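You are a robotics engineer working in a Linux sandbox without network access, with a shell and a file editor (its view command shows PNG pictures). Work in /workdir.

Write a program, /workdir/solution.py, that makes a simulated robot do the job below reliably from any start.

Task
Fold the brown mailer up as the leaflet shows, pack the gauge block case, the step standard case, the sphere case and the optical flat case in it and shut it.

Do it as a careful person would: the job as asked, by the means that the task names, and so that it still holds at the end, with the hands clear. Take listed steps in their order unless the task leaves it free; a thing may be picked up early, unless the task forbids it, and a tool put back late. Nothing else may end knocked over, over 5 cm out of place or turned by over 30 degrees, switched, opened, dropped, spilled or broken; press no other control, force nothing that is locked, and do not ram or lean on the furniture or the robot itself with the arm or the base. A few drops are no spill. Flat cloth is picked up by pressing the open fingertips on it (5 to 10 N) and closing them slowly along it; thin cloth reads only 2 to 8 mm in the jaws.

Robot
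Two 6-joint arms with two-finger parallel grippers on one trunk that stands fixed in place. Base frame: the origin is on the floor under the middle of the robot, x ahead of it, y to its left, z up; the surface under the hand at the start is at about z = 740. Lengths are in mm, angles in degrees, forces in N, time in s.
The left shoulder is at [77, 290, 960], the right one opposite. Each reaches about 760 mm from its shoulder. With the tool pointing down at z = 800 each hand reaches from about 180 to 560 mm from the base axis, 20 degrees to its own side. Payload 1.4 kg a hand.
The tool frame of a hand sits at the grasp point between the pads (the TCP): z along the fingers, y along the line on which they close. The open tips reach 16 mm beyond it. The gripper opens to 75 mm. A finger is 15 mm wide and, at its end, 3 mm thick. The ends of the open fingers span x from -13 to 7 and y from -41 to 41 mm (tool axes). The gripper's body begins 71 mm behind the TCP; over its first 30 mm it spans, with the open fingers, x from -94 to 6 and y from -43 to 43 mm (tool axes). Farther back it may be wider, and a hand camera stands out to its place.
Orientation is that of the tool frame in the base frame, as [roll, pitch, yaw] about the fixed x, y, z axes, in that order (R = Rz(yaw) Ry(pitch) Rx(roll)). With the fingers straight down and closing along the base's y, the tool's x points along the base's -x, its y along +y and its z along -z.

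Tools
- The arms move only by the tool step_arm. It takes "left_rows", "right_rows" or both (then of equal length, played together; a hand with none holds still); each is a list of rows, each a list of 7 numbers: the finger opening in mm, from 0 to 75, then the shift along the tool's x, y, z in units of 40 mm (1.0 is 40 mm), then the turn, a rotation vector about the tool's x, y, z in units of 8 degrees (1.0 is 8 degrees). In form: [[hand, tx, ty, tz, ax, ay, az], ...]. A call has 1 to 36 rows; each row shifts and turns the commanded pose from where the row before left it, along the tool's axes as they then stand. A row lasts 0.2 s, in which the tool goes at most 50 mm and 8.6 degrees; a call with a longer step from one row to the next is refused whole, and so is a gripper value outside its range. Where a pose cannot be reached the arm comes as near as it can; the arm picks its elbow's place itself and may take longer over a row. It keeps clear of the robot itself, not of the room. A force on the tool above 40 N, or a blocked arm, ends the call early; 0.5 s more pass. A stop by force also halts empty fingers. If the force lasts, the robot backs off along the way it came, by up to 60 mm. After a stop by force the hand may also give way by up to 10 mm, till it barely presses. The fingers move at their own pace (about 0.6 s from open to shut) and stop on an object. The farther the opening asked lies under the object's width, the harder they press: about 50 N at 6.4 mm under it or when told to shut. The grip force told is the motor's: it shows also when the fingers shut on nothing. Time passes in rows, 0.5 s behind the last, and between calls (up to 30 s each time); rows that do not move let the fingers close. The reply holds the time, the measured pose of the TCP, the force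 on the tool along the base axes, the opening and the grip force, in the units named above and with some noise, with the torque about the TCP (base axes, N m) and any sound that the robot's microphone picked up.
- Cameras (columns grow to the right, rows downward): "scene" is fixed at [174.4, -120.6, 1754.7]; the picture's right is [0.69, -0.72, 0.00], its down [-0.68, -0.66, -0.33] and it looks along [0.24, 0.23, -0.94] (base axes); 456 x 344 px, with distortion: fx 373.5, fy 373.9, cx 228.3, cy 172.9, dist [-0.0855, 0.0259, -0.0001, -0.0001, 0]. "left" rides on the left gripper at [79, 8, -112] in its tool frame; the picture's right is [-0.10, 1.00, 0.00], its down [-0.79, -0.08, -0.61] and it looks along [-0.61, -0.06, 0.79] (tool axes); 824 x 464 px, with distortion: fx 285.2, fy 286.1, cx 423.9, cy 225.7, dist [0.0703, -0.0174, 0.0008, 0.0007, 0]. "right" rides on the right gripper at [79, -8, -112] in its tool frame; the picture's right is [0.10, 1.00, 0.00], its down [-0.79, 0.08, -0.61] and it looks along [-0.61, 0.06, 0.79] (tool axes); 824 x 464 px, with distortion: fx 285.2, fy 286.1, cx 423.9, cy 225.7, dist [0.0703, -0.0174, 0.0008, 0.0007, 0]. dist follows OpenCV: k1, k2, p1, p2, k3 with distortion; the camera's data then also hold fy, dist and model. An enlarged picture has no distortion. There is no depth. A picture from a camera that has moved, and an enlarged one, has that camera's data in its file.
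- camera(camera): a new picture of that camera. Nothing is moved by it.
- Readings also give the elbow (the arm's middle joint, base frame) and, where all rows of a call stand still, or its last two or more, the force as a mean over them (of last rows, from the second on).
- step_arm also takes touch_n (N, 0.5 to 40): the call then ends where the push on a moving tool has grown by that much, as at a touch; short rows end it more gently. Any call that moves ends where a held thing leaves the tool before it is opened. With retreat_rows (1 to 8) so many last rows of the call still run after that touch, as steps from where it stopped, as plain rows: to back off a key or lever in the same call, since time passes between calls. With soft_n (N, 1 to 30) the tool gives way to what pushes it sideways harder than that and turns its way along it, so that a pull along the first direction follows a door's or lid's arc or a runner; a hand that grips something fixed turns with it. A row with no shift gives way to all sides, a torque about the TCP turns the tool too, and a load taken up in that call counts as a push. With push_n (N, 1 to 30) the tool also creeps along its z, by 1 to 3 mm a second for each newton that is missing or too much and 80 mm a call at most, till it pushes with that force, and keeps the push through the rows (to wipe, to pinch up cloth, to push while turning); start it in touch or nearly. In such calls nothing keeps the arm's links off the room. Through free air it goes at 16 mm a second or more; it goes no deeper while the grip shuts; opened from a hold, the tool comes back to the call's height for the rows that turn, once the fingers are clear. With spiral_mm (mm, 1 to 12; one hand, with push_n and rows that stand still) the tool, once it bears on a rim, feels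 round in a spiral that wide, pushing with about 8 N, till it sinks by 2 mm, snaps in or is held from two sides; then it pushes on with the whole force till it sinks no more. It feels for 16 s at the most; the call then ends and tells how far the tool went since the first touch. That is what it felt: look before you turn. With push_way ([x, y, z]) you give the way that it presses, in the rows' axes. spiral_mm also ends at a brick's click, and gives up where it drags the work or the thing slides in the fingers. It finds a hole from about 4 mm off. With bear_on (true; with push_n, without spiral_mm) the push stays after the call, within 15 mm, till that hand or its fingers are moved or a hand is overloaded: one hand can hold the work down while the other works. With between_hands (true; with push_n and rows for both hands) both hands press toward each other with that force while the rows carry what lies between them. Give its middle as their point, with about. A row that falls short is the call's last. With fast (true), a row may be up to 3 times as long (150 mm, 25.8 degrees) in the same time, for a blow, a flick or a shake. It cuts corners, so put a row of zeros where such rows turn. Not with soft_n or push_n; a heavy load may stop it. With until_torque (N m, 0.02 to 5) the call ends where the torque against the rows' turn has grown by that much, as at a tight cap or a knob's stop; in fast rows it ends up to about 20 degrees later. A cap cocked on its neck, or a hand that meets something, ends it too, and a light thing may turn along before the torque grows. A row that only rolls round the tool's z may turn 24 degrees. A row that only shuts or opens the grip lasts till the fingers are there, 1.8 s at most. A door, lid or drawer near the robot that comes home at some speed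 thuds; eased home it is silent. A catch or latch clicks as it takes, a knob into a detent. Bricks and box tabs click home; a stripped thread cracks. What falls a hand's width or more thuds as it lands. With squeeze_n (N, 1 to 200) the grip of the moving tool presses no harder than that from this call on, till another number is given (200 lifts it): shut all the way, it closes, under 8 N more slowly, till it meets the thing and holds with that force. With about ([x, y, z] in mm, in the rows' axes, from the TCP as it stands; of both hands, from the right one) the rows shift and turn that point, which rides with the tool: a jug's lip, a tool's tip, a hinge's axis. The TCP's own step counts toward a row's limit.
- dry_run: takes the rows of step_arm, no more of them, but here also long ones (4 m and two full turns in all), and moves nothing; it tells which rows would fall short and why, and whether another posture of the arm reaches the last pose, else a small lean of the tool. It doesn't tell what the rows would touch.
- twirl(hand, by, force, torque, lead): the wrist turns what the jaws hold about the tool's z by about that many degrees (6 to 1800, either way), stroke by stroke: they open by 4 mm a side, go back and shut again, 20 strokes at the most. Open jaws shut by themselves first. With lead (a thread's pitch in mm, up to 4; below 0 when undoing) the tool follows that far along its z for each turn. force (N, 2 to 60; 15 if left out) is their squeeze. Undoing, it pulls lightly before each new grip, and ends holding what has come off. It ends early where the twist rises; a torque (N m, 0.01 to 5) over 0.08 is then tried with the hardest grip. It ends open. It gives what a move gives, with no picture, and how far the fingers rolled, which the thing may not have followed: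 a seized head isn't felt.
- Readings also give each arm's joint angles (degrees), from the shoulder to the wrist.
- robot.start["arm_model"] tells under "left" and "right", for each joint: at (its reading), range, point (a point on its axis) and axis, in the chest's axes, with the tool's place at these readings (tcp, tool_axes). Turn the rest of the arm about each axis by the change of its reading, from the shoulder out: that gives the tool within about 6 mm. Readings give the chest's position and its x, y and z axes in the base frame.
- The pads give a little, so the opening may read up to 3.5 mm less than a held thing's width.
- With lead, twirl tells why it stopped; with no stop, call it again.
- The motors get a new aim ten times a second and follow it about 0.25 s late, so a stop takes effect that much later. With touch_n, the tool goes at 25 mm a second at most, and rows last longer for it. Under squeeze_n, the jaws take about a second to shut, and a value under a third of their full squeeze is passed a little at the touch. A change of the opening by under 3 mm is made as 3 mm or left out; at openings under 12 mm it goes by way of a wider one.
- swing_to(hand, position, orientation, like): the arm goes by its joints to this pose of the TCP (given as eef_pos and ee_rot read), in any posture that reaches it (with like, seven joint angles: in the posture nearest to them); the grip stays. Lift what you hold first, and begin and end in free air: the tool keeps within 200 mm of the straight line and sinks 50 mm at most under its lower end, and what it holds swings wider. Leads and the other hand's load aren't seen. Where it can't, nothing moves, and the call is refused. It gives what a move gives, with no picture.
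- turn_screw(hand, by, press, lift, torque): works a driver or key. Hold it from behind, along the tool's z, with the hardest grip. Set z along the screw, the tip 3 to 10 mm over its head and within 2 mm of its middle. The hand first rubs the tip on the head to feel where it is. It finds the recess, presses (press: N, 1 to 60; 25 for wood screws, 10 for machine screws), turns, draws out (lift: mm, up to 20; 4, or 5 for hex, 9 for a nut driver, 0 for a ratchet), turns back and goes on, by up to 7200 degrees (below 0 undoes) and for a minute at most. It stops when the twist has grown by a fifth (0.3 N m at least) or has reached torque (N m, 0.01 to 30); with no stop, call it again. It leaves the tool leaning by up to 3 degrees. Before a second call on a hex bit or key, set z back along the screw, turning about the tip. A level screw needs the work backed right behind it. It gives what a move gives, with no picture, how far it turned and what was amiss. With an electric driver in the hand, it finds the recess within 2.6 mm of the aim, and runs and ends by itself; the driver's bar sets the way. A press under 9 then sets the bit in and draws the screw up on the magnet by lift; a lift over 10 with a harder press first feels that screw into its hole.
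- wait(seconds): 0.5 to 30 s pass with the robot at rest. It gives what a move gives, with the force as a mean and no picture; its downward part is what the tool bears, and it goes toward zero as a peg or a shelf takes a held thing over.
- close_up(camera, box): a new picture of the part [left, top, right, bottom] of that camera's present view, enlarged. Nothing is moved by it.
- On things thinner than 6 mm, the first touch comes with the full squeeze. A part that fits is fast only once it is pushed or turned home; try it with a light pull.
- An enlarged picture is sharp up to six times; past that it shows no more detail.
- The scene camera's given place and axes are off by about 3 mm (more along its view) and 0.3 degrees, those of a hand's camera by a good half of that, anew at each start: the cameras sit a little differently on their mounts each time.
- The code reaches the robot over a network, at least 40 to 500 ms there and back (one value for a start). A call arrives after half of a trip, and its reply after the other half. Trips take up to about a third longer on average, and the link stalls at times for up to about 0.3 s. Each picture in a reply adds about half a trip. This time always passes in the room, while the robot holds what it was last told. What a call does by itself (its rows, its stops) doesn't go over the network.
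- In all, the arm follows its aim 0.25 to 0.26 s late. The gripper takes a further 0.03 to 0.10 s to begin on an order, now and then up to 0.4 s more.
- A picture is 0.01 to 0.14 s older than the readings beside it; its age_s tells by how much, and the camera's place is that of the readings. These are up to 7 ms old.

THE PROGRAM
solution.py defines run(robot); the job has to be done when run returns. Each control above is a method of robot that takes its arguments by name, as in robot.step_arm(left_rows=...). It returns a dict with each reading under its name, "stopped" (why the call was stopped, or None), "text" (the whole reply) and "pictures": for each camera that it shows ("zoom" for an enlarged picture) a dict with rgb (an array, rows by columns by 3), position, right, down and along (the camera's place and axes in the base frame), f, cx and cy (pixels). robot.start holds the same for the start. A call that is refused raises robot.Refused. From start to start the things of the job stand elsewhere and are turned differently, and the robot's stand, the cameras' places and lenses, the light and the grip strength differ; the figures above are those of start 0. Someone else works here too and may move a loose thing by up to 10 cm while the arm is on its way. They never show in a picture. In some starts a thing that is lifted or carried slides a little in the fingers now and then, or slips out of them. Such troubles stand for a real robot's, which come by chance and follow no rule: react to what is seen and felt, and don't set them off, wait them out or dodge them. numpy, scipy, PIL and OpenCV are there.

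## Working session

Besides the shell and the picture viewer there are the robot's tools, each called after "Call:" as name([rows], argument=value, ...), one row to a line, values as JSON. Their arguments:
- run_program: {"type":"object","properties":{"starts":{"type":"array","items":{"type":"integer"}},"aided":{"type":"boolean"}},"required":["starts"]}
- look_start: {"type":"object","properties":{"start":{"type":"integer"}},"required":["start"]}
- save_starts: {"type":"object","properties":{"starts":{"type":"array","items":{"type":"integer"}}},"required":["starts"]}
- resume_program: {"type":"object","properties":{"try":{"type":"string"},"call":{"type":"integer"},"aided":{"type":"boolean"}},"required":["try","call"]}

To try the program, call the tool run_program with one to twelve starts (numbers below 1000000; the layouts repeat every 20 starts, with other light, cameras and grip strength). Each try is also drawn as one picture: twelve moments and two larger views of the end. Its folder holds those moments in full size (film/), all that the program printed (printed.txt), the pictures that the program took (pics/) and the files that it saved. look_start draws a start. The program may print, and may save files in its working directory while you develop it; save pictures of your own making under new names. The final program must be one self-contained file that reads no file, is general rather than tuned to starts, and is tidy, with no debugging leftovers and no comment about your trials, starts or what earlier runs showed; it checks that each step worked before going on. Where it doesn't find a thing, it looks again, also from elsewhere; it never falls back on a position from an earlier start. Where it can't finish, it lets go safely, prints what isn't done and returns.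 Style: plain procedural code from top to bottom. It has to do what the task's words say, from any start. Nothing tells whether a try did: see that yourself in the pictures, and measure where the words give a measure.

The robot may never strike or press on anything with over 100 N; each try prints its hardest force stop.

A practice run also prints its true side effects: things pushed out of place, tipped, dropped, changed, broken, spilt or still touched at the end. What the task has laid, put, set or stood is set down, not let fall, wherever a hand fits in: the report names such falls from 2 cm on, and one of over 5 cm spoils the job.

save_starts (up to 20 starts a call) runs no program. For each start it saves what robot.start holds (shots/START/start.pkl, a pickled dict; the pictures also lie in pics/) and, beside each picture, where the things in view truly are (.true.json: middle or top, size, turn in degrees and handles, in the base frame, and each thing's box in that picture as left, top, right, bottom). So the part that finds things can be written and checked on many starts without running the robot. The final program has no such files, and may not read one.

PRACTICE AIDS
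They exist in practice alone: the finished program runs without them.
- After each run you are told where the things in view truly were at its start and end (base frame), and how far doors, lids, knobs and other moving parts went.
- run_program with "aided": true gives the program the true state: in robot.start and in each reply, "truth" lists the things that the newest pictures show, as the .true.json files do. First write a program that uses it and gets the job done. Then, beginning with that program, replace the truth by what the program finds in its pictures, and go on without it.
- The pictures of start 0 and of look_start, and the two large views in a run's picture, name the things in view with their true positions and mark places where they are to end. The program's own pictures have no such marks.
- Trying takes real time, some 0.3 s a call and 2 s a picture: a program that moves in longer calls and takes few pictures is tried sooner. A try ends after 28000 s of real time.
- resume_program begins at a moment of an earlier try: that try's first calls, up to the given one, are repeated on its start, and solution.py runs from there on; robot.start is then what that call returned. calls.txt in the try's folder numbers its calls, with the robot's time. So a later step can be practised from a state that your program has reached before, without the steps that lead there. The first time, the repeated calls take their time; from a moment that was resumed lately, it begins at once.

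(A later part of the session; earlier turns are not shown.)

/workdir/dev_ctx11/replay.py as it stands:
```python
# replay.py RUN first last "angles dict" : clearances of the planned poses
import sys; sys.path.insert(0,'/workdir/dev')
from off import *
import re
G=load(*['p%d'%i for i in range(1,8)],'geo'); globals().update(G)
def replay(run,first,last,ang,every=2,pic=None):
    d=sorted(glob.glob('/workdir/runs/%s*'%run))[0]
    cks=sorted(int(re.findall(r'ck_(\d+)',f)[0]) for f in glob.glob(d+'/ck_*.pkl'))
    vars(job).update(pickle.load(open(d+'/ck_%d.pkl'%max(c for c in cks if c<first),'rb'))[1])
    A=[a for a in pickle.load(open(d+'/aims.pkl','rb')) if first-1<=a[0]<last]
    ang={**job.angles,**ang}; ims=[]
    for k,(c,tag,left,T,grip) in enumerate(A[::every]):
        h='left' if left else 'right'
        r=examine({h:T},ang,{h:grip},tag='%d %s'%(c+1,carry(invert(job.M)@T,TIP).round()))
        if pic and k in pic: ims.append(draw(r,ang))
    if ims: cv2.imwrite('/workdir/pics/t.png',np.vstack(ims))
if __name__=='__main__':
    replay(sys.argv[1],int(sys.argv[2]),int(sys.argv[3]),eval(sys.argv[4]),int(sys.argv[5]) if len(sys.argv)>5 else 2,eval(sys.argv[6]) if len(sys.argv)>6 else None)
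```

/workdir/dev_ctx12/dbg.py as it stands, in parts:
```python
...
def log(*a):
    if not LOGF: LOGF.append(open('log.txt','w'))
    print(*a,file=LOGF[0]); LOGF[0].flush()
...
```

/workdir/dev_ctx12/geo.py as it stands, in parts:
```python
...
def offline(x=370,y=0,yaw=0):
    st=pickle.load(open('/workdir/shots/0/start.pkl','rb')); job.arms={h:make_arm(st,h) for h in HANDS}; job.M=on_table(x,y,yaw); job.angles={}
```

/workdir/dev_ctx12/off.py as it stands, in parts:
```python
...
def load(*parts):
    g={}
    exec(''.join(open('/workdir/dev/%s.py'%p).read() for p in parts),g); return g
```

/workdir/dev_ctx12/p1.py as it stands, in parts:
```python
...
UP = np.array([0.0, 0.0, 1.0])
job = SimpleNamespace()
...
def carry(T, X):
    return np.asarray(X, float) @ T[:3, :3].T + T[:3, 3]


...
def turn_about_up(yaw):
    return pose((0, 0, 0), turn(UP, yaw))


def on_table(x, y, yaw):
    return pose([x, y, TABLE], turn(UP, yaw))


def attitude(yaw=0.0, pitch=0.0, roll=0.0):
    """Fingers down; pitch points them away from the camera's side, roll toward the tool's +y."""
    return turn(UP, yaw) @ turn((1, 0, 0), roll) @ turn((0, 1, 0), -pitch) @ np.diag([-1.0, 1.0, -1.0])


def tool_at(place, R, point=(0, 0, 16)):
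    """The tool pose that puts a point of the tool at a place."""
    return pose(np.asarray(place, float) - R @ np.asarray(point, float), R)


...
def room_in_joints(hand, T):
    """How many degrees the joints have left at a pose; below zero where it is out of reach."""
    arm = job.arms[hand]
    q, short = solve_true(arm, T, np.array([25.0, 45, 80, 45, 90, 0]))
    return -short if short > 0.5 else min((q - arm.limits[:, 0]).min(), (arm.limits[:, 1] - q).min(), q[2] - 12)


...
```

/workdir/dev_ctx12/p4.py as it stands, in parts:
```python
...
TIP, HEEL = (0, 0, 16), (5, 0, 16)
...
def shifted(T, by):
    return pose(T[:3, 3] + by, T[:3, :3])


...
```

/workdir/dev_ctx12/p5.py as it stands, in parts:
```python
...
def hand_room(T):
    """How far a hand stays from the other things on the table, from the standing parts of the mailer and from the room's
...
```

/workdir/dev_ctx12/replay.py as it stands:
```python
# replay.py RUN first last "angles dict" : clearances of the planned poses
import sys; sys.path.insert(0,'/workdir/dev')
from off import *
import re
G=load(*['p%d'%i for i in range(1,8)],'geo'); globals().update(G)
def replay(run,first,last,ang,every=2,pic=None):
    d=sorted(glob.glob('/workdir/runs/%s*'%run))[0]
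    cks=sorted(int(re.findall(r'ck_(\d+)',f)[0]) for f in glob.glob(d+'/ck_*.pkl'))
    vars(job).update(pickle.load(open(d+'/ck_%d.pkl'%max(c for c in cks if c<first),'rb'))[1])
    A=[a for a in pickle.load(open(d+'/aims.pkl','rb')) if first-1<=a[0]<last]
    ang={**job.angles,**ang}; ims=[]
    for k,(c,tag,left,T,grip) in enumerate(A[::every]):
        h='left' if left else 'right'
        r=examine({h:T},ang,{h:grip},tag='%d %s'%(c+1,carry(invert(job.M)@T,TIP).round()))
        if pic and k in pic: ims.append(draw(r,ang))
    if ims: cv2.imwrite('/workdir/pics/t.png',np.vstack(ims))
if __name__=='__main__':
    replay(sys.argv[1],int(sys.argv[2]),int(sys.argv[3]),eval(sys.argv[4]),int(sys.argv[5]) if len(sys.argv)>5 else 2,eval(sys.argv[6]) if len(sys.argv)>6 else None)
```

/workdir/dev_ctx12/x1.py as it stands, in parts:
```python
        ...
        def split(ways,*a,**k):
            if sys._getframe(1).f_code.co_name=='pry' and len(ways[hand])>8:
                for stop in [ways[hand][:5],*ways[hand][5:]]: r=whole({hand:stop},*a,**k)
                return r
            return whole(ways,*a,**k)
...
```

```bash
cd /workdir && sed -n 1,88p dev/p3.py | cut -c1-200; awk '/===== 8/{p=1} /===== 12/{p=0} p' runs/087_start44/log.txt | cut -c1-170 | grep -v "^#.*survey" | head -90
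```

```text
# ---------------------------------------------------------------- finding the cases

CASE_WIDTH = 36.0
CASES = {   # in the order of packing: the size, the hand that packs it, its place in the mailer and the tool's pitch there
    'step standard case': SimpleNamespace(length=50.0, height=18.0, hand='left', u=25, v=27, pitch=40),
    'sphere case': SimpleNamespace(length=36.0, height=24.0, hand='right', u=25, v=-33, pitch=40),
    'gauge block case': SimpleNamespace(length=58.0, height=20.0, hand='left', u=-17, v=27, pitch=20),
    'optical flat case': SimpleNamespace(length=42.0, height=18.0, hand='right', u=-17, v=-36, pitch=20)}
CELL = 5.0
MAP_X, MAP_Y = np.meshgrid(np.arange(100, 850, CELL), np.arange(-700, 700, CELL), indexing='ij')


def case_corners(name):
    """The frame of a case lies under its middle, with y along its length."""
    case = CASES[name]
    return np.array([(x * CASE_WIDTH / 2, y * case.length / 2, z) for z in (0, case.height) for x in (-1, 1) for y in (-1, 1)])


def like_turns(name):
    """The turns after which a case looks the same."""
    return (0, 90, 180, 270) if CASES[name].length == CASE_WIDTH else (0, 180)


def case_colours(view, name):
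    """Where a view shows the colour of a case, and where it shows the white of a label."""
    warm, green, light = view.warm, view.green, view.light
    white = (warm > 0.09) & (warm < 0.47) & (np.abs(green) < 0.15) & (light > 0.25)
    own = {'gauge block case': (green < -0.15) & (warm > -0.2), 'step standard case': (warm < -0.38) & (green < 0.25),
           'sphere case': green > 0.2 - 0.1 * np.minimum(warm, 0), 'optical flat case': white}[name]
    return own & (light > 0.1), white


def fit_case(view, name, pose_at, starts, steps):
    """Lays a case's outline on its colour, from each of the starts. Gives its pose and how well it fits, up to 1."""
    own, white = case_colours(view, name)
    corners, inward = case_corners(name), invert(view.C)
    middle = carry(inward @ pose_at(starts[0]), corners.mean(0))
    zoom, centre = middle[2] / view.picture['f'] * 1.4, to_pixels(view.picture, middle)
    grid = (np.stack(np.meshgrid(np.arange(200), np.arange(200)), -1) - 100) / zoom + centre
    inside = ((grid > 0) & (grid < own.shape[::-1])).all(-1)
    own, white, other, ground = [sample(mask.astype(np.float32), grid) * inside for mask in (
        own, white, ~own & ~white & (view.light > 0), view.card | (view.warm < 0.09) & (np.abs(view.green) < 0.14) & (view.light > 0.3))]

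    def cover(x, points):
        mask = np.zeros((200, 200), np.uint8)
        fill_hull(mask, (to_pixels(view.picture, carry(inward @ pose_at(x), points)) - centre) * zoom + 100)
        return mask

    evidence, label = own - other, corners[4:] * (0.55, 0.55, 1)
    x, _ = max((climb(lambda x: cv2.mean(evidence * cover(x, corners) + (white - 1) * cover(x, label))[0], x, steps, 4)
                for x in starts), key=lambda found: found[1])
    body = cover(x, corners)
    around = cv2.dilate(body, np.ones((17, 17), np.uint8)) - cv2.dilate(body, np.ones((5, 5), np.uint8))
    filled = cv2.morphologyEx(np.maximum(own, white), cv2.MORPH_CLOSE, np.ones((7, 7), np.uint8))
    light = sample(view.light, grid)
    ink, paper = np.percentile(light[cover(x, label) > 0], (10, 80)) if cover(x, label).any() and around.any() else (0, 0)
    if paper == 0:
        return pose_at(x), 0
    return pose_at(x), min(cv2.mean(filled, body)[0], cv2.mean(own, body)[0] / 0.4, cv2.mean(white, cover(x, label))[0] ** 2,
                           cv2.mean(ground, around)[0] + 0.3, 1 - cv2.mean(own, around)[0], 4.5 * (1 - ink / paper),
                           paper / max(np.percentile(light[around > 0], 70), 0.1) - 0.42)


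def spot_case(view, name):
    """The poses at which a view may show a case, each with how well it fits."""
    own = cv2.morphologyEx(case_colours(view, name)[0].astype(np.uint8), cv2.MORPH_OPEN, np.ones((3, 3), np.uint8))
    _, _, stats, centres = cv2.connectedComponentsWithStats(cv2.morphologyEx(own, cv2.MORPH_CLOSE, np.ones((5, 5), np.uint8)))
    found, picture = [], view.picture
    lens = np.array([[picture['f'], 0, picture['cx']], [0, picture['fy'], picture['cy']], [0, 0, 1]])
    for area, centre in zip(stats[1:, 4], centres[1:]):
        ray = view.C[:3, :3] @ np.r_[cv2.undistortPoints(centre[None], lens, np.array(picture['dist'], float)).ravel(), 1]
        depth = (TABLE + CASES[name].height / 2 - view.C[2, 3]) / min(ray[2], -0.01)
        x, y, _ = view.C[:3, 3] + depth * ray
        if 150 < x < 800 and abs(y) < 600 and unit(ray)[2] < -0.5 and 400 < area * (depth / picture['f']) ** 2 < 6000:
            found.append(fit_case(view, name, lambda p: on_table(*p), [(x, y, yaw) for yaw in (0, 45, 90, 135)], (4, 4, 12)))
    return found


def bare_table(view):
    """The cells of the map that a view shows as bare table top."""
    X = carry(invert(view.C), np.stack([MAP_X, MAP_Y, np.full_like(MAP_X, TABLE)], -1))
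    pixels = to_pixels(view.picture, X)
    contrast = cv2.morphologyEx(np.log(view.light + 0.05), cv2.MORPH_GRADIENT, np.ones((5, 5)))
    table = (view.warm > -0.2) & (view.warm < 0.08) & (np.abs(view.green) < 0.08) & (view.light > 0.55) & (contrast < 0.12)
    inside = (np.hypot(X[..., 0], X[..., 1]) < 1.7 * X[..., 2]) & ((pixels > 0) & (pixels < table.shape[::-1])).all(-1)
    return inside & (sample(table.astype(np.float32), pixels) > 0.5)
===== 8 packing the step standard case call 534
#535 pick_case l(113,220,97) e(1,1,0) F(-1,0,-0) o74.7 g0 
#536 CASE step s pick_case [541.  204.5 740. ] -179 tilt 0 q 0.74 ([545.0, 193.0, 749.0], 2.0, 0)
#537 grasp_case l(114,213,32) e(1,-0,0) F(1,-1,-0) o67.6 g0 st(501,215,9,2)
#538 grasp_case l(113,214,7) e(-0,-0,-0) F(0,-0,-0) o67.6 g0 st(494,218,9,1)
#539 grasp_case grip l 0.0 
#540 grasp_case grip l 68.0 
#541 pick_case l(111,217,174) e(-1,-2,-2) F(2,-0,2) o68.0 g0 
#544 FIT (413.2,-4.9,-2.1) true(416,-15,-2) dis 0.000 back=90~0 front=90~0 0.3s
#545 view_table l(-137,238,230) e(-0,-2,0) F(-1,-0,0) o0.0 g39 r(-120,-240,229) e(0,-0,-0) F(1,-1,-0) o0.0 g41 
#548 view_table l(-29,353,229) e(-2,-1,1) F(1,0,0) o0.0 g39 r(-3,-345,226) e(-0,0,-2) F(0,-1,-0) o0.0 g41 
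#551 view_table l(49,197,227) e(-1,0,-1) F(1,-2,-0) o0.0 g39 r(63,-184,227) e(0,-1,-2) F(-1,-0,-0) o0.0 g41 
#554 pick_case l(65,235,95) e(1,0,-2) F(-0,-0,-0) o74.7 g0 
#555 CASE step s pick_case [488.9 229.7 740. ] 4 tilt 0 q 0.72 ([494.0, 218.0, 749.0], 1.0, 0)
#556 grasp_case l(62,238,30) e(-0,1,-1) F(0,-0,-0) o67.6 g0 
#558 grasp_case l(63,236,8) e(1,-1,1) F(-0,0,-0) o67.6 g0 
#559 grasp_case grip l 49.4 st(494,221,9,1)
#560 carry_case l(3,215,42) e(-2,1,-1) F(-0,-0,2) o49.4 g32 st(435,201,44,-5 t1)
#561 GLANCE (0.5,1.0,-0.4) True
#562 carry_case l(3,28,86) e(-2,1,-1) F(1,-2,1) o49.4 g32 st(429,14,87,-5 t1)
#563 carry_case l(18,27,86) e(-2,1,-1) F(0,-0,-0) o49.4 g32 st(442,11,87,-5)
#564 CASE step s put_case [444.3  22.5 815. ] -3 tilt 0 q 0.01 ([442.0, 11.0, 827.0], -5.0, 0)
#565 put_case l(18,27,79) e(-2,1,-1) F(2,-2,-0) o49.4 g33 st(442,11,80,-5 t1)
#569 put_case l(21,25,21) e(1,-2,1) F(1,0,0) o49.4 g32 st(445,10,23,-5)
#572 put_case l(23,26,14) e(0,-1,1) F(0,0,-3) o49.4 g33 st(444,12,12,-5)
#573 put_case l(23,26,14) e(0,-0,1) F(0,1,-3) o49.4 g33 
#574 put_case grip l 57.4 
#575 put_case l(25,24,56) e(2,-3,3) F(-2,0,1) o57.4 g0 
#576 put_case l(25,26,127) e(2,0,4) F(1,-1,0) o57.4 g0 
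#579 FIT (413.3,-3.9,-2.4) true(416,-14,-2) dis 0.000 back=90~0 front=90~0 0.5s
===== 9 packing the sphere case call 579
#580 pick_case r(148,-257,98) e(0,0,2) F(1,-1,-1) o75.0 g0 
#581 CASE sphere pick_case [ 556.6 -267.2  740. ] 1 tilt 0 q 0.81 ([560.0, -278.0, 752.0], 182.0, 0)
#582 grasp_case r(148,-257,31) e(0,1,0) F(1,-0,-2) o54.0 g0 
#583 grasp_case r(148,-257,6) e(-0,0,-0) F(0,0,-1) o54.0 g0 
#584 grasp_case grip r 35.3 
#585 carry_case r(1,-215,38) e(-2,0,-2) F(-2,-0,1) o35.3 g31 sp(416,-231,46,178 t1)
#586 GLANCE (-0.9,-1.5,0.7) True
#587 carry_case r(-0,-35,82) e(-3,-2,-3) F(1,2,0) o35.3 g31 sp(423,-52,89,179 t1)
#588 carry_case r(14,-35,81) e(-3,-2,-3) F(1,2,1) o35.3 g32 sp(436,-50,88,179)
#589 CASE sphere put_case [435.5 -40.8 815.3] -2 tilt 1 q 0.00 ([436.0, -50.0, 828.0], 179.0, 0)
#590 put_case r(16,-34,76) e(-1,-1,-1) F(-0,0,-1) o35.3 g31 sp(438,-49,84,179)
#594 put_case r(18,-33,19) e(1,0,2) F(1,0,-0) o35.3 g31 sp(440,-50,26,179 t2)
#596 put_case r(22,-32,12) e(1,1,1) F(2,2,-5) o35.3 g32 sp(440,-49,15,179 t2)
#597 put_case r(23,-33,12) e(1,1,1) F(1,1,-1) o35.3 g32 
#598 put_case grip r 43.3 M(415,-14,1,-2) sp(440,-49,15,179)
#599 put_case r(22,-31,50) e(1,2,-1) F(1,0,0) o43.3 g0 
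#600 put_case r(22,-32,119) e(1,1,-2) F(0,1,2) o43.3 g0 
#603 FIT (412.8,-3.7,-2.1) true(415,-15,-2) dis 0.000 back=90~0 front=90~0 0.5s
===== 10 packing the gauge block case call 603
#604 pick_case l(115,299,102) e(4,1,4) F(-0,0,-0) o75.0 g0 
#605 CASE gauge  pick_case [533.  289.2 740. ] 0 tilt 0 q 0.77 ([537.0, 280.0, 750.0], 180.0, 0)
#606 grasp_case l(115,299,37) e(3,1,5) F(-0,1,-0) o75.0 g0 
#609 grasp_case l(112,298,7) e(-0,1,-0) F(-0,0,0) o75.0 g0 
#610 grasp_case grip l 57.6 ga(537,281,10,-180)
#611 carry_case l(-32,216,39) e(-2,-0,-4) F(-2,1,2) o57.6 g32 ga(390,206,43,177 t1)
#612 GLANCE (0.1,0.3,-0.4) True
#613 carry_case l(-32,31,82) e(-2,3,-4) F(1,-2,1) o57.6 g32 ga(384,20,86,177 t1)
#614 carry_case l(-16,31,82) e(-1,3,-4) F(0,-0,0) o57.6 g31 ga(399,18,85,177 t1)
#615 CASE gauge  put_case [397.6  27.  813.7] -3 tilt 1 q 0.40 ([399.0, 18.0, 825.0], 177.0, 1)
#616 put_case l(-18,31,78) e(-1,3,-3) F(0,-1,0) o57.6 g31 ga(397,19,81,177 t1)
#620 put_case l(-18,26,22) e(-1,-2,1) F(-2,0,3) o57.6 g32 ga(398,16,25,177 t1)
#623 put_case l(-17,28,10) e(-0,-0,-1) F(0,-0,-3) o57.6 g32 ga(398,18,13,177)
#624 put_case l(-17,28,10) e(-0,0,-1) F(1,-1,0) o57.6 g33 
#625 put_case grip l 65.5 sp(438,-48,15,178)
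#626 put_case l(-14,26,54) e(3,-2,3) F(-1,1,0) o65.5 g0 
#627 put_case l(-15,27,124) e(2,-2,3) F(-0,-2,1) o65.5 g0 
#630 FIT (411.2,-1.0,-3.1) true(414,-13,-3) dis 0.000 back=90~0 front=89~0 0.2s
===== 11 packing the optical flat case call 630
#631 pick_case r(213,-203,99) e(1,2,1) F(-2,-1,-0) o75.0 g0 
#632 CASE optica pick_case [ 608.2 -217.5  740. ] 3 tilt 0 q 0.90 ([608.0, -228.0, 749.0], 3.0, 0)
#633 grasp_case r(214,-204,38) e(3,1,5) F(-0,1,-0) o60.0 g0 
#637 grasp_case r(211,-206,7) e(-0,-1,-0) F(-1,0,1) o60.0 g0 
#638 grasp_case grip r 41.2 op(608,-230,9,3)
#639 carry_case r(-28,-219,41) e(2,-2,0) F(-3,-1,0) o41.2 g33 op(369,-229,48,-3)
#640 GLANCE (0.1,-3.0,0.6) True
#641 carry_case r(-29,-38,83) e(0,-1,-2) F(1,1,1) o41.2 g32 op(379,-52,89,-2)
#642 carry_case r(-13,-39,83) e(1,-1,-1) F(1,1,1) o41.2 g33 op(394,-51,89,-2)
#643 CASE optica put_case [408.  -40.7 796.8] -3 tilt 0 q 0.32 ([394.0, -51.0, 829.0], -2.0, 0)
#644 put_case r(-27,-38,99) e(2,0,-0) F(-1,-1,-0) o41.2 g33 op(382,-52,105,-3)
#646 put_case r(-28,-38,39) e(0,-1,-1) F(-0,-0,-0) o41.2 g32 op(379,-52,45,-2)
#647 put_case r(-32,-43,22) e(-3,-5,-7) F(1,1,-1) o41.2 g32 M(412,-13,1,-4) ga(396,19,13,176) op(375,-56,28,-2 t1) sp(436,-48,15,177) st(441,12,12,-6)
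#648 put_case r(-31,-43,23) e(-3,-5,-7) F(-3,-1,2) o41.2 g33 
#649 put_case grip r 49.2 M(411,-15,1,-3) op(375,-56,12,-2) sp(435,-50,15,178)
#650 put_case r(-29,-39,69) e(0,-1,-1) F(0,0,-0) o49.2 g0 
#651 put_case r(-29,-37,139) e(-0,1,-0) F(1,1,1) o49.2 g0 
#654 FIT (408.6,-4.9,-3.2) true(411,-15,-3) dis 0.000 back=90~0 front=90~0 0.2s
```

```bash
cd /workdir && cat dev/p5.py
```

```text
# ---------------------------------------------------------------- the map of the table

def cells_within(points):
    mask = np.zeros(MAP_X.shape, np.uint8)
    fill_hull(mask, (np.asarray(points)[:, 1::-1] - (MAP_Y[0, 0], MAP_X[0, 0])) / CELL)
    return mask


def grown(mask, by):
    return cv2.dilate(mask, cv2.getStructuringElement(cv2.MORPH_ELLIPSE, (2 * int(by / CELL) + 1,) * 2))


def case_cells(name):
    return cells_within(carry(job.cases[name], case_corners(name)))


def mailer_cells(M):
    points = placed(frames_of(M, job.angles), OUTLINE, OUTLINE_OWNER)
    return np.max([cells_within(points[OUTLINE_OWNER == k]) for k in range(len(NAMES))], 0)


def turned_like(name, T, other):
    """Of the poses that look like T, the one that is turned most like the other."""
    return min((T @ turn_about_up(yaw) for yaw in like_turns(name)), key=lambda like: apart(like, other)[1])


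def best_spot(views, name):
    """The pose of a case that the views bear out best, or None."""
    found = [(T, fit) for view in views for T, fit in spot_case(view, name)
             if fit > 0.6 and all(apart(T, wrong)[0] > 20 for wrong in job.mistaken.get(name, []))]
    support = [sum(fit - 0.55 for other, fit in found if apart(other, T)[0] < 15) + own / 2 for T, own in found]
    if not found or max(support) <= 0.48:
        return None
    near = [(T, fit) for T, fit in found if apart(T, found[np.argmax(support)][0])[0] < 15]
    return max(near, key=lambda spot: spot[1] - 0.02 * np.mean([apart(turned_like(name, T, spot[0]), spot[0])[1] for T, _ in near]))[0]


def view_table():
    """Looks the table over from both sides: finds the cases, and maps where it is bare and where other things stand."""
    views = []
    for hand in HANDS:
        job.arms[hand].grip = 0
    for x, y, pitch in ((290, 240, -3), (400, 350, 10), (470, 190, 15)):
        travel({hand: [pose([x, SIGN[hand] * y, 985], attitude(0, pitch))] * 2 for hand in HANDS})
        views += [look(hand) for hand in HANDS]
    job.cases = {name: T for name in CASES if name not in job.packed and (T := best_spot(views, name)) is not None}
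    bare = np.any([bare_table(view) for view in views], 0).astype(np.uint8)
    bare = cv2.morphologyEx(bare, cv2.MORPH_OPEN, np.ones((3, 3)))
    top = cells_within(np.c_[MAP_X[bare > 0], MAP_Y[bare > 0]])
    job.free = top & (bare | grown(np.max([mailer_cells(job.M), *map(case_cells, job.cases)], 0), 20))
    things = cv2.morphologyEx(top & ~job.free & 1, cv2.MORPH_OPEN, np.ones((5, 5)))
    job.edge = np.median([MAP_Y[row, top[row] > 0].max() for row in range(len(top)) if top[row].any()])
    job.clearance = cv2.distanceTransform(1 - things, cv2.DIST_L2, 5) * CELL


def find_case(name):
    """Looks for a case all over the table, if need be from other places."""
    view_table()
    for x, y, yaw in ((330, 330, -40), (460, 220, 0), (330, 120, 30), (260, 290, -90)):
        for hand in HANDS:
            if name not in job.cases:
                travel({hand: [pose([x, SIGN[hand] * y, 990], attitude(SIGN[hand] * yaw, 10))] * 2})
                T = best_spot([look(hand)], name)
                travel({hand: parked(hand)})
                if T is not None:
                    job.cases[name] = T
    if name not in job.cases:
        if not job.mistaken.pop(name, None):
            raise Unfinished(f'the {name} was not found')
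        find_case(name)


# ---------------------------------------------------------------- handling the cases

HAND_RIM = np.array([(x, s * y, z) for s in (1, 0, -1) for x, y, z in
                     ((0, 42, 16), (-50, 50, -35), (-94, 54, -62), (-44, 54, -62), (6, 54, -62), (50, 12, -118), (98, 22, -105))])


def grip_on_case(yaw, pitch):
    """The tool's pose in a case's frame."""
    return turn_about_up(yaw) @ tool_at((2 - pitch / 5, 0, 6), attitude(0, pitch), HEEL)


def width_across(name, yaw):
    return CASE_WIDTH if yaw % 180 else CASES[name].length


def finger_room(name, T, yaw):
    """How far the open fingertips stay from the other cases."""
    spread = min(width_across(name, yaw) + 18, 75) / 2 + 4
    tips = carry(T @ turn_about_up(yaw), [(x, y, 0) for x in (-20, 0, 15) for y in (-spread, spread)])
    gaps = [np.linalg.norm(np.maximum(np.abs(carry(invert(place), tips)[:, :2]) - case_corners(other)[-1, :2], 0), axis=1).min()
            for other, place in job.cases.items() if other != name]
    return min(gaps, default=100)


def hand_room(T):
    """How far a hand stays from the other things on the table, from the standing parts of the mailer and from the room's
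    wall behind the table's left edge."""
    points = carry(T, HAND_RIM)
    cells = (points[points[:, 2] < TABLE + 110, 1::-1] - (MAP_Y[0, 0], MAP_X[0, 0])) / CELL
    card = placed(frames_of(job.M, job.angles), OUTLINE, OUTLINE_OWNER)
    gaps = np.linalg.norm(card[card[:, 2] > TABLE + 20, None, :2] - points[:, :2], axis=2)
    to_wall = job.edge + 25 - max(points[:, 1].max(), carry(T, (-44, 0, -165))[1] + 70)
    return min(sample(job.clearance, cells[None]).min(), gaps.min(initial=100), to_wall + 2 * min(to_wall - 5, 0))


def strain(name, place, hand, yaw, pitch):
    """How badly a grip suits a case at a place: zero where the arm reaches it easily and the hand is clear of all."""
    T = place @ grip_on_case(yaw, pitch)
    reach = min(ease(hand, T), ease(hand, shifted(T, 100 * UP)))
    return (max(18 - reach, 0) + max(-3 * reach, 0) + 3 * max(6 - finger_room(name, place, yaw), 0)
            + max(25 - hand_room(T), 0) + 100 * any(np.less(apart(T, barred), (30, 20)).all() for barred in job.barred))


def grasp_case(name, hand, T, width):
    """Lowers the fingers round a case, to the tool pose T, and shuts them. Tells whether they hold it."""
    job.arms[hand].grip = opening = min(width + 18, 75)
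    move({hand: [shifted(T, height * UP) for height in (45, 25)]})
    settle(hand)
    move({hand: [T, T]}, step=6)
    settle(hand, within=2)
    if apart(where(hand), T)[0] > 12:
        job.barred = [*job.barred[-2:], T]
    else:
        set_grip(hand, 0, squeeze_n=35)
        if width - 5 < job.reply[hand + '_opening'] < width + 3:
            return True
        set_grip(hand, opening, squeeze_n=200)
    del job.cases[name]
    return False


def pick_case(name, hand, yaw, pitch):
    """Takes a case after a last look at it. Gives the tool's pose in the case's frame, or None if it has to be tried anew."""
    grip, start = grip_on_case(yaw, pitch), job.cases.pop(name)
    job.arms[hand].grip, high = 75, shifted(start @ grip, 170 * UP)
    travel({hand: [high, *[shifted(start @ grip, 90 * UP)] * 2]})
    T, fit = fit_case(look(hand), name, lambda x: moved(start, x), [(0, 0, turned) for turned in (0, 25, -25, 90)], (4, 4, 8))
    if fit > 0.6:
        job.cases[name] = T = turned_like(name, T, start)
        if np.less(apart(T, start), (25, 40)).all() and grasp_case(name, hand, T @ grip, width_across(name, yaw)):
            return invert(T) @ where(hand)
    else:
        job.mistaken[name] = [*job.mistaken.get(name, [])[-1:], start]
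    travel({hand: high})
    return None


def holds_case(hand):
    return job.reply[hand + '_opening'] > CASE_WIDTH - 6


def carry_case(hand, stops):
    """Takes the case in a hand through the stops. Tells whether it stayed in the fingers."""
    for stop in stops:
        if not move({hand: stop}, step=20) and holds_case(hand):
            move({hand: stop}, step=20)
        if not holds_case(hand):
            set_grip(hand, 75, squeeze_n=200)
            lift(hand, by=max(0, TABLE + 170 - job.arms[hand].aim[2, 3]))
            return False
    return True


def put_case(name, hand, grip, goal, height):
    """Carries a case at a height to the goal and sets it down. Tells whether it got there in the fingers."""
    there, width = goal @ grip, job.reply[hand + '_opening']
    if not carry_case(hand, [[shifted(there, height * UP)] * 2]):
        return False
    view, now = look(hand), where(hand)
    T, fit = fit_case(view, name, lambda x: nudge(now, np.array([x[0], 0, x[1], 0, 0, 0])) @ invert(grip), [(0, 0)], (3, 3))
    if fit > 0.3:
        there = goal @ invert(T) @ now
    move({hand: shifted(there, min(height, 70) * UP)})
    settle(hand)
    move({hand: shifted(there, 10 * UP)}, step=10)
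    settle(hand, within=1.5)
    move({hand: [there, (there, -3 * UP, TIP), (there, -3 * UP, TIP)]}, step=4)
    seated = holds_case(hand) and apart(where(hand), there)[0] < 14
    move({hand: (there, -1.5 * UP, TIP)})
    set_grip(hand, min(width + 8, 75), squeeze_n=200)
    move({hand: shifted(there, 40 * UP)}, step=10)
    move({hand: shifted(there, 110 * UP)})
    job.cases[name] = goal
    return seated


# ---------------------------------------------------------------- making room

def sliding_area():
    """The cells that the mailer and the hand on it pass over on the way to the first work place."""
    return grown(np.max([mailer_cells(blend(job.M, WALL_PLACES['back'][0], s)) for s in np.linspace(0, 1.1, 8)], 0), 20)


def folding_area():
    """The cells that the mailer covers while it is folded, and those that the hands come low over."""
    parts = [cells_within(carry(BOX_PLACE, [(u, v, 0) for u in us for v in (-half, half)]))
             for us, half in (((-220, 105), 350), ((-220, 400), 180))]
    return np.max([*parts, *[grown(mailer_cells(place), 20) for place in WALL_PLACES['front']]], 0)


def packing_grips(name):
    return [(CASES[name].hand, yaw, CASES[name].pitch) for yaw in like_turns(name)]


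def free_places(name, area):
    """The places outside the area that have room for a case and the fingers, the handiest first."""
    case, free = CASES[name], job.free.copy()
    for other in job.cases:
        if other != name:
            free &= 1 - grown(case_cells(other), 5)
    size = np.array([CASE_WIDTH, case.length]) / 2
    fits = [cv2.erode(mask, np.ones(2 * np.ceil((size + margin) / CELL).astype(int) + 1, np.uint8), borderValue=0)
            for mask, margin in ((free, (5, 15)), (1 - area, (0, 0)))]
    places = np.c_[MAP_X[fits[0] & fits[1] > 0], MAP_Y[fits[0] & fits[1] > 0]]
    handy, picked = np.array([530, SIGN[case.hand] * 200]), []
    for place in places[np.argsort(np.linalg.norm((places - handy) * (1.5, 1), axis=1))]:
        if len(picked) < 25 and all(np.abs(place - other).max() > 12 for other in picked):
            picked.append(place)
    return [on_table(*place, 0) for place in picked]


def plan_move(name, area):
    """How to move a case out of an area: the strain, the grip and the goal. At the goal it can be taken for packing."""
    grips = [(hand, yaw, pitch) for hand in HANDS for yaw in (0, 90, 180, 270) for pitch in (-12, 0, 12, 25, 38)
             if SIGN[hand] * job.cases[name][1, 3] > -80]
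    picks = sorted((strain(name, job.cases[name], *grip) + 2 * bool(grip[1] % 180) + 3 * (grip[2] < 0), grip) for grip in grips)[:6]
    best = (np.inf, None, None)
    for rank, goal in enumerate(free_places(name, area)):
        cost = rank / 5 + strain(name, goal, *packing_grips(name)[0])
        for effort, (hand, yaw, pitch) in picks:
            for turned in {-yaw, -yaw + 90, -yaw - 90} if yaw % 180 else {-yaw}:
                if cost + effort < best[0] and turned % 360 in like_turns(name):
                    place = goal @ turn_about_up(turned)
                    total = cost + effort + strain(name, place, hand, yaw, pitch)
                    if total < best[0]:
                        best = (total, (hand, yaw, pitch), place)
    return best


def move_case(name, areas):
    """Takes a case out of the first of the areas, or where that is too hard, out of the next."""
    for _ in range(7):
        if name not in job.cases:
            find_case(name)
        plans = [plan_move(name, area) for area in areas]
        _, (effort, grip, goal) = min(enumerate(plans), key=lambda plan: plan[1][0] + 12 * plan[0])
        if effort > 60:
            raise Unfinished(f'there is no room for the {name} to wait')
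        hand, held = grip[0], pick_case(name, *grip)
        if held is not None:
            if carry_case(hand, [shifted(job.arms[hand].aim, 36 * UP)]) and put_case(name, hand, held, goal, 36):
                return
            del job.cases[name]
    raise Unfinished(f'the {name} could not be moved aside')


def lies_in(name, area):
    if name not in job.cases:
        find_case(name)
    return (case_cells(name) & area).any()


def clear_the_way():
    """Moves the cases that lie where the mailer has to slide."""
    view_table()
    area = sliding_area()
    for name in CASES:
        if lies_in(name, area):
            move_case(name, [area | folding_area(), area])
    survey()


def make_room():
    """Moves the cases out of the way of the folding, to where they can be taken for packing."""
    view_table()
    area = folding_area() | grown(mailer_cells(job.M), 10)
    for name in CASES:
        if lies_in(name, area) or min(strain(name, job.cases[name], *grip) for grip in packing_grips(name)) > 5:
            move_case(name, [area])
    survey()


# ---------------------------------------------------------------- packing

def seat_of(name):
    return job.M @ pose((CASES[name].u, CASES[name].v, THICK))


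def in_box(T):
    u, v, _ = carry(invert(job.M), T[:3, 3])
    return abs(u) < 45 and abs(v) < 70


def put_in_box(name, hand, yaw, held):
    """Carries a case round the lid's wing and over the side wall, and sets it down in its seat."""
    def over(u, v, w):
        return job.M @ pose((u, v, w)) @ turn_about_up(-yaw) @ held

    case, side = CASES[name], SIGN[hand] * 215
    u, v, _ = carry(invert(job.M), job.cases[name][:3, 3])
    if not carry_case(hand, [[shifted(job.arms[hand].aim, 36 * UP), over(u, max(v, side, key=abs), 36), over(case.u - 15, side, 36)]]):
        return False
    if not glance(OTHER[hand]):
        survey(hands=(OTHER[hand],))
    return (carry_case(hand, [[over(case.u - 15, side, 60), over(case.u - 15, side * 0.75, 80), over(case.u - 15, case.v, 80)]])
            and put_case(name, hand, held, seat_of(name) @ turn_about_up(-yaw), 77))


def pack_case(name):
    for _ in range(9):
        bring_to(BOX_PLACE, 12)
        if name not in job.cases:
            find_case(name)
        if in_box(job.cases[name]):
            job.packed[name] = invert(job.M) @ job.cases.pop(name)
            return
        effort, (hand, yaw, pitch) = min((strain(name, job.cases[name], *grip), grip) for grip in packing_grips(name))
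        if effort > 15:
            move_case(name, [grown(mailer_cells(job.M), 90)])
        else:
            held = pick_case(name, hand, yaw, pitch)
            if held is not None and not put_in_box(name, hand, yaw, held):
                del job.cases[name]
        survey()
    raise Unfinished(f'the {name} could not be packed')
```

```bash
cd /workdir && cat > /tmp/c.py <<'E'
import re,glob,numpy as np
rows=[]
for d in sorted(glob.glob('runs/078_*')+glob.glob('runs/082_*')+glob.glob('runs/087_*')):
    off=None;stage=''
    for l in open(d+'/log.txt'):
        if l.startswith('====='): stage=l.split()[1]
        m=re.search(r'FIT \(([-\d.]+),([-\d.]+),([-\d.]+)\) true\(([-\d]+),([-\d]+)',l)
        if m: off=np.array([float(m[1])-float(m[4]),float(m[2])-float(m[5])])
        m=re.search(r'#(\d+) CASE (\w+).* put_case \[\s*([-\d.]+)\s+([-\d.]+)\s+([-\d.]+)\s*\] .* q ([-\d.]+) \(\[([-\d.]+), ([-\d.]+), ([-\d.]+)\]',l)
        if m:
            h={'step':9,'sphere':12,'gauge':10,'optica':9}[m[2]]
            e=np.array([float(m[3])-float(m[7])-off[0],float(m[4])-float(m[8])-off[1],float(m[5])+h-float(m[9])])
            rows.append((d[5:],m[1],stage,m[2],float(m[6]),e.round()))
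import collections
for name in ('step','sphere','gauge','optica'):
  for st in (0,1):
    r=[x for x in rows if x[3]==name and (int(x[2])>=8)==st]
    q=np.array([x[4] for x in r]); E=np.array([x[5] for x in r])
    g=q>0.3
    print(name,'pack' if st else 'stage',len(r),'q>0.3:',g.sum(),'mean',E[g].mean(0).round(1) if g.any() else '', 'sd',E[g].std(0).round(1) if g.any() else '','| low',E[~g].mean(0).round(1) if (~g).any() else '',E[~g].std(0).round(1) if (~g).any() else '')
for x in rows:
    if x[4]>0.3 and (abs(x[5][0])>7 or abs(x[5][2])>9): print(x)
E
python3 /tmp/c.py; grep -n "def withdraw" -A16 dev/p4.py;  grep -n "def work" -A22 dev/p4.py
```

```text
step stage 24 q>0.3: 16 mean [ 4.4  0.3 -4.1] sd [3.  2.3 2.9] | low [ 2.5 -1.5 -2. ] [4.2 2.3 2.3]
step pack 26 q>0.3: 5 mean [ 3.2  2.2 -1. ] sd [3.4 1.5 1.3] | low [ 3.7  0.8 -1.9] [3.8 0.9 2. ]
sphere stage 35 q>0.3: 19 mean [ 6.8  1.3 -5.9] sd [2.1 1.7 2. ] | low [ 3.5  1.6 -2. ] [3.  2.1 1.5]
sphere pack 26 q>0.3: 0 mean  sd  | low [ 0.7 -1.6 -0.7] [2.6 1.2 0.9]
gauge stage 28 q>0.3: 25 mean [ 3.  -0.9 -2. ] sd [2.5 3.8 2.1] | low [ 3.   0.  -1.7] [2.9 0.  1.2]
gauge pack 27 q>0.3: 27 mean [ 3.4  0.5 -2.4] sd [1.4 1.8 1.6] | low  
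optica stage 39 q>0.3: 26 mean [ 4.3 -0.6 -4.6] sd [2.8 2.8 1.9] | low [ 6.3  1.1 -3.3] [2.8 2.5 1.7]
optica pack 27 q>0.3: 24 mean [ 3.2 -1.8 -2.8] sd [3.2 1.5 4.5] | low [ 3.  -1.3 -2.7] [0.8 1.2 0.5]
('078_start10', '67', '1', 'sphere', 0.7, array([ 8.,  3., -6.]))
('078_start16', '90', '1', 'sphere', 0.66, array([ 8.,  2., -6.]))
('078_start16', '244', '2', 'sphere', 0.72, array([ 8.,  1., -6.]))
('082_start1', '65', '1', 'sphere', 0.8, array([ 8.,  1., -8.]))
('082_start1', '184', '2', 'sphere', 0.78, array([ 8.,  3., -7.]))
('082_start14', '64', '1', 'sphere', 0.6, array([10.,  3., -7.]))
('082_start14', '245', '2', 'sphere', 0.86, array([10.,  2., -8.]))
('082_start20', '209', '2', 'optica', 0.81, array([ 8., -1., -5.]))
('082_start6', '236', '2', 'optica', 0.85, array([ 8.,  2., -6.]))
('087_start29', '198', '2', 'sphere', 0.57, array([ 8.,  4., -6.]))
('087_start31', '176', '2', 'step', 0.37, array([10., -1., -6.]))
('087_start31', '217', '2', 'gauge', 0.84, array([ 8.,  3., -3.]))
('087_start33', '65', '1', 'optica', 0.39, array([ 8., -1., -3.]))
('087_start34', '209', '2', 'step', 0.58, array([ 9.,  2., -5.]))
('087_start36', '208', '2', 'sphere', 0.58, array([ 9.,  0., -7.]))
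('087_start44', '643', '11', 'optica', 0.32, array([ 17.,  -2., -23.]))
45:def withdraw(hand, opening, by):
46-    """Opens a hand and draws it back along its fingers."""
47-    set_grip(hand, opening, squeeze_n=200)
48-    T = job.arms[hand].aim
49-    move({hand: [T, shifted(T, -by * T[:3, 2])]})
50-
51-
52-def survey(*loose, hands=HANDS):
53-    """Looks at the mailer from the sides, and fits its pose and its creases. The loose ones were just worked on."""
54-    for hand in hands:
55-        job.arms[hand].grip = 0
56-    for attempt, offset in enumerate(((0, 0, 0), (-30, 0, 15), (20, 0, 30))):
57-        travel({hand: [shifted(lookout(hand), offset)] * 2 for hand in hands})
58-        views, expected = [look(hand) for hand in hands], (job.M, job.angles)
59-        fit_mailer(views, loose)
60-        if disagreement(views) > 0.06:
61-            job.M, job.angles = expected
92:def work(hand, way, step=8, **options):
93-    """Moves one hand while the other holds the mailer. Card that slips in the fingers ends the call and takes the load
94-    off both hands: then the hold is renewed and the hand goes on."""
95-    for _ in range(5):
96-        if move({hand: way}, step, **options):
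97-            return
98-        if 'left the tool' not in job.reply['stopped'] or job.hold and not bear(OTHER[hand], job.hold):
99-            break
100-    raise Upset
101-
102-
103-def hold_floor(hand, force, brace=0):
104-    job.arms[hand].grip = 0
105-    hold(hand, -14, 33, 0, 27, -15, force, brace)
106-
107-
108-def grip_wall(hand):
109-    """Holds the box by one of its side walls, leaning clear of the tuck flap once that is folded."""
110-    def spot(w, force=None):
111-        return at(hand, (-27, 85, w), 0, 35 if angle_of('tuck') < 20 else 43, 0, HEEL, force)
112-
113-    job.arms[hand].grip = 36
114-    move({hand: [spot(130), spot(75), spot(42)]})
```

```bash
cd /workdir && grep -v "survey\|view_table" runs/087_start3/log.txt | cut -c1-170 | awk '/===== 1/{p=1} p' | grep -n "CASE\|PLAN\|ga(\|=====\|NOTE\|STOP" | head -50; ls runs/087_start3/ck_*; cat /tmp/s12.py; grep -n "def ease" -A32 dev/p1.py
```

```text
1:===== 1 bringing the mailer into reach call 50
3:#61 CASE sphere pick_case [ 536.1 -106.4  740. ] 93 tilt 0 q 0.72 ([526.0, -109.0, 752.0], -88.0, 0)
9:#72 CASE sphere put_case [ 555.7 -220.6  767.5] 0 tilt 0 q 0.19 ([541.0, -219.0, 783.0], 180.0, 0)
18:#85 CASE optica pick_case [ 425.8 -255.5  740. ] -27 tilt 0 q 0.88 ([415.0, -254.0, 749.0], -26.0, 0)
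24:#94 CASE optica put_case [ 585.  -288.5  766.6] 0 tilt 0 q 0.81 ([570.0, -286.0, 782.0], 1.0, 0)
56:===== 2 making room call 180
58:#191 CASE gauge  pick_case [664.5 394.3 740. ] 74 tilt 0 q 0.71 ([659.0, 395.0, 750.0], 74.0, 0)
59:#192 grasp_case l(328,396,32) e(-1,-1,1) F(3,0,-0) o54.1 g0 ga(725,423,10,82)
60:#196 grasp_case l(329,397,7) e(0,0,1) F(0,-1,-0) o54.1 g0 ga(746,432,10,85)
runs/087_start3/ck_110.pkl
runs/087_start3/ck_122.pkl
runs/087_start3/ck_133.pkl
runs/087_start3/ck_180.pkl
runs/087_start3/ck_50.pkl
import sys; sys.path.insert(0,'/workdir/dev')
from replay import *
from data import views_of,rebuild
run=sys.argv[1]; ck=int(sys.argv[2]); name=[n for n in CASES if n.startswith(sys.argv[3])][0]
offline(); vars(job).update(pickle.load(open('runs/%s/ck_%d.pkl'%(run,ck),'rb'))[1])
T=job.cases[name]; print(T[:2,3],vector_of(T[:3,:3]))
for hand in HANDS:
  for yaw in (0,90,180,270):
    for pitch in (-12,0,12,25,38):
        P=T@grip_on_case(yaw,pitch); r=room_in_joints(hand,P)
        if r>-20: print(hand,yaw,pitch,'strain %.0f room %.0f %.0f ease %.0f hand %.0f fingers %.0f'%(strain(name,T,hand,yaw,pitch),r,room_in_joints(hand,shifted(P,100*UP)),ease(hand,P),hand_room(P),finger_room(name,T,yaw)),carry(P,(98,0,-121)).round())
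198:def ease(hand, T):
199-    """How well a pose suits the arm: the room in its joints, or less where the hand comes near the trunk or the shoulder."""
200-    camera, wrist = carry(T, [(98, 0, -121), (-44, 0, -230)])
201-    gaps = camera[0] - 155, wrist[0] - 190, np.linalg.norm(camera[:2] - job.arms[hand].points[0, :2]) - 140
202-    return min(room_in_joints(hand, T), min(gaps) / 3)
203-
204-
205-def joints_now(hand):
206-    return solve(job.arms[hand], read_pose(job.reply, hand), np.array(job.reply[hand + '_joint angles'])[JOINTS])[0]
207-
208-
209-def where(hand):
210-    arm = job.arms[hand]
211-    return true_pose(arm, joints_now(hand) - arm.flex)
212-
213-
214-def command_for(arm, T, load):
215-    """Moves the arm's plan on to T. Gives the pose to command so that it gets there, pressing with the load."""
216-    q = solve_true(arm, T, arm.q)[0]
217-    arm.lag = np.clip(arm.lag + (q - arm.q) / 0.5, -1, 1)
218-    arm.q, arm.aim = q, T
219-    _, axes, points = chain(arm, q)
220-    push = jacobian(axes, points, carry(T, load[3:]))[:3].T @ load[:3] / 1000
221-    arm.flex = push * np.r_[0, arm.errors[18:22], 0]
222-    return chain(arm, np.clip(q + arm.bias + arm.lag * FRICTION_LAG + push / STIFFNESS + arm.flex, *arm.limits.T))[0]
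223-
224-
225-def row_between(A, B, grip):
226-    D = invert(A) @ B
227-    return [float(x) for x in np.r_[grip, D[:3, 3] / 40, vector_of(D[:3, :3]) / 8]]
228-
229-
230-def move(ways, step=30.0, **options):
```

```bash
cd /workdir && cat > /tmp/s4.py <<'E'
import sys; sys.path.insert(0,'/workdir/dev')
from replay import *
offline(); vars(job).update(pickle.load(open('runs/087_start3/ck_180.pkl','rb'))[1])
name='gauge block case'
for place in ((751,431,85),(730,422,82)):
 T=on_table(*place); job.cases[name]=T
 for yaw in (90,270):
    for pitch in (25,38,46):
      for off in (0,-15):
        P=T@turn_about_up(yaw) @ tool_at((2 - pitch / 5+off, 0, 6), attitude(0, pitch), HEEL); r=room_in_joints('left',P)
        if r>-60: print(place,yaw,pitch,off,'room %.0f %.0f %.0f hand %.0f'%(r,room_in_joints('left',shifted(P,100*UP)),room_in_joints('left',shifted(P,170*UP)),hand_room(P)),carry(P,(98,0,-105)).round())
E
python3 /tmp/s4.py; grep -n "def room_in_joints" -A12 dev/p1.py; grep -n "STRETCHED" dev/p1.py; sed -n 56,80p runs/087_start3/log.txt >/dev/null; awk '/===== 2/{p=1} p' runs/087_start3/log.txt | cut -c1-200
```

```text
(751, 431, 85) 270 25 0 room -56 -63 -73 hand 41 [613. 443. 816.]
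(751, 431, 85) 270 25 -15 room -48 -55 -65 hand 40 [598. 444. 816.]
(751, 431, 85) 270 38 0 room -26 -32 -42 hand 37 [598. 444. 784.]
(751, 431, 85) 270 38 -15 room -17 -24 -34 hand 36 [583. 446. 784.]
(751, 431, 85) 270 46 0 room -8 -13 -23 hand 35 [593. 445. 763.]
(751, 431, 85) 270 46 -15 room 15 -5 -15 hand 34 [578. 446. 763.]
(730, 422, 82) 270 25 0 room -44 -51 -62 hand 44 [593. 441. 816.]
(730, 422, 82) 270 25 -15 room -36 -44 -55 hand 46 [578. 443. 816.]
(730, 422, 82) 270 38 0 room -14 -21 -31 hand 42 [578. 443. 784.]
(730, 422, 82) 270 38 -15 room -6 -13 -24 hand 40 [563. 445. 784.]
(730, 422, 82) 270 46 0 room 24 -2 -12 hand 39 [573. 444. 763.]
(730, 422, 82) 270 46 -15 room 36 26 -5 hand 37 [558. 446. 763.]
191:def room_in_joints(hand, T):
192-    """How many degrees the joints have left at a pose; below zero where it is out of reach."""
193-    arm = job.arms[hand]
194-    q, short = solve_true(arm, T, np.array([25.0, 45, 80, 45, 90, 0]))
195-    return -short if short > 0.5 else min((q - arm.limits[:, 0]).min(), (arm.limits[:, 1] - q).min(), q[2] - 12)
196-
197-
198-def ease(hand, T):
199-    """How well a pose suits the arm: the room in its joints, or less where the hand comes near the trunk or the shoulder."""
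200-    camera, wrist = carry(T, [(98, 0, -121), (-44, 0, -230)])
201-    gaps = camera[0] - 155, wrist[0] - 190, np.linalg.norm(camera[:2] - job.arms[hand].points[0, :2]) - 140
202-    return min(room_in_joints(hand, T), min(gaps) / 3)
203-
106:STRETCHED = np.array([-180, -180, 24, -180, -180, -180])         # the elbow is never straightened further
167:    scale, low, high = np.array([1, 1, 1, 150, 150, 150.0]), np.maximum(arm.limits[:, 0], STRETCHED), arm.limits[:, 1]
===== 2 making room call 180
#181 view_table l(-55,264,230) e(-1,3,1) F(2,-1,2) o0.0 g43 r(-78,-220,229) e(1,-1,-1) F(1,-1,-0) o0.0 g37 
#184 view_table l(65,365,227) e(-0,0,-1) F(-0,1,-0) o0.0 g42 r(30,-336,230) e(1,-2,1) F(2,-0,1) o0.0 g36 
#187 view_table l(128,202,228) e(-0,1,-0) F(1,-1,1) o0.0 g42 r(107,-180,228) e(-1,-1,-0) F(3,1,2) o0.0 g37 
#190 pick_case l(332,397,104) e(1,1,8) F(-1,0,-1) o75.0 g0 
#191 CASE gauge  pick_case [664.5 394.3 740. ] 74 tilt 0 q 0.71 ([659.0, 395.0, 750.0], 74.0, 0)
#192 grasp_case l(328,396,32) e(-1,-1,1) F(3,0,-0) o54.1 g0 ga(725,423,10,82)
#196 grasp_case l(329,397,7) e(0,0,1) F(0,-1,-0) o54.1 g0 ga(746,432,10,85)
#197 grasp_case grip l 0.0 
#198 grasp_case grip l 54.1 
#199 pick_case l(329,399,177) e(-1,3,1) F(3,1,1) o54.1 g0 
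#200 view_table l(-52,260,233) e(2,-0,3) F(-1,-0,-0) o0.0 g42 r(-79,-219,230) e(-0,-0,1) F(-1,-0,-0) o0.0 g37 
#203 view_table l(65,363,229) e(0,-2,1) F(1,0,-1) o0.0 g43 r(29,-335,227) e(1,-0,-1) F(1,-0,0) o0.0 g37 
#206 view_table l(127,200,231) e(-1,-1,3) F(-0,1,-1) o0.0 g43 r(108,-179,228) e(-1,-1,-0) F(2,1,2) o0.0 g37 
```

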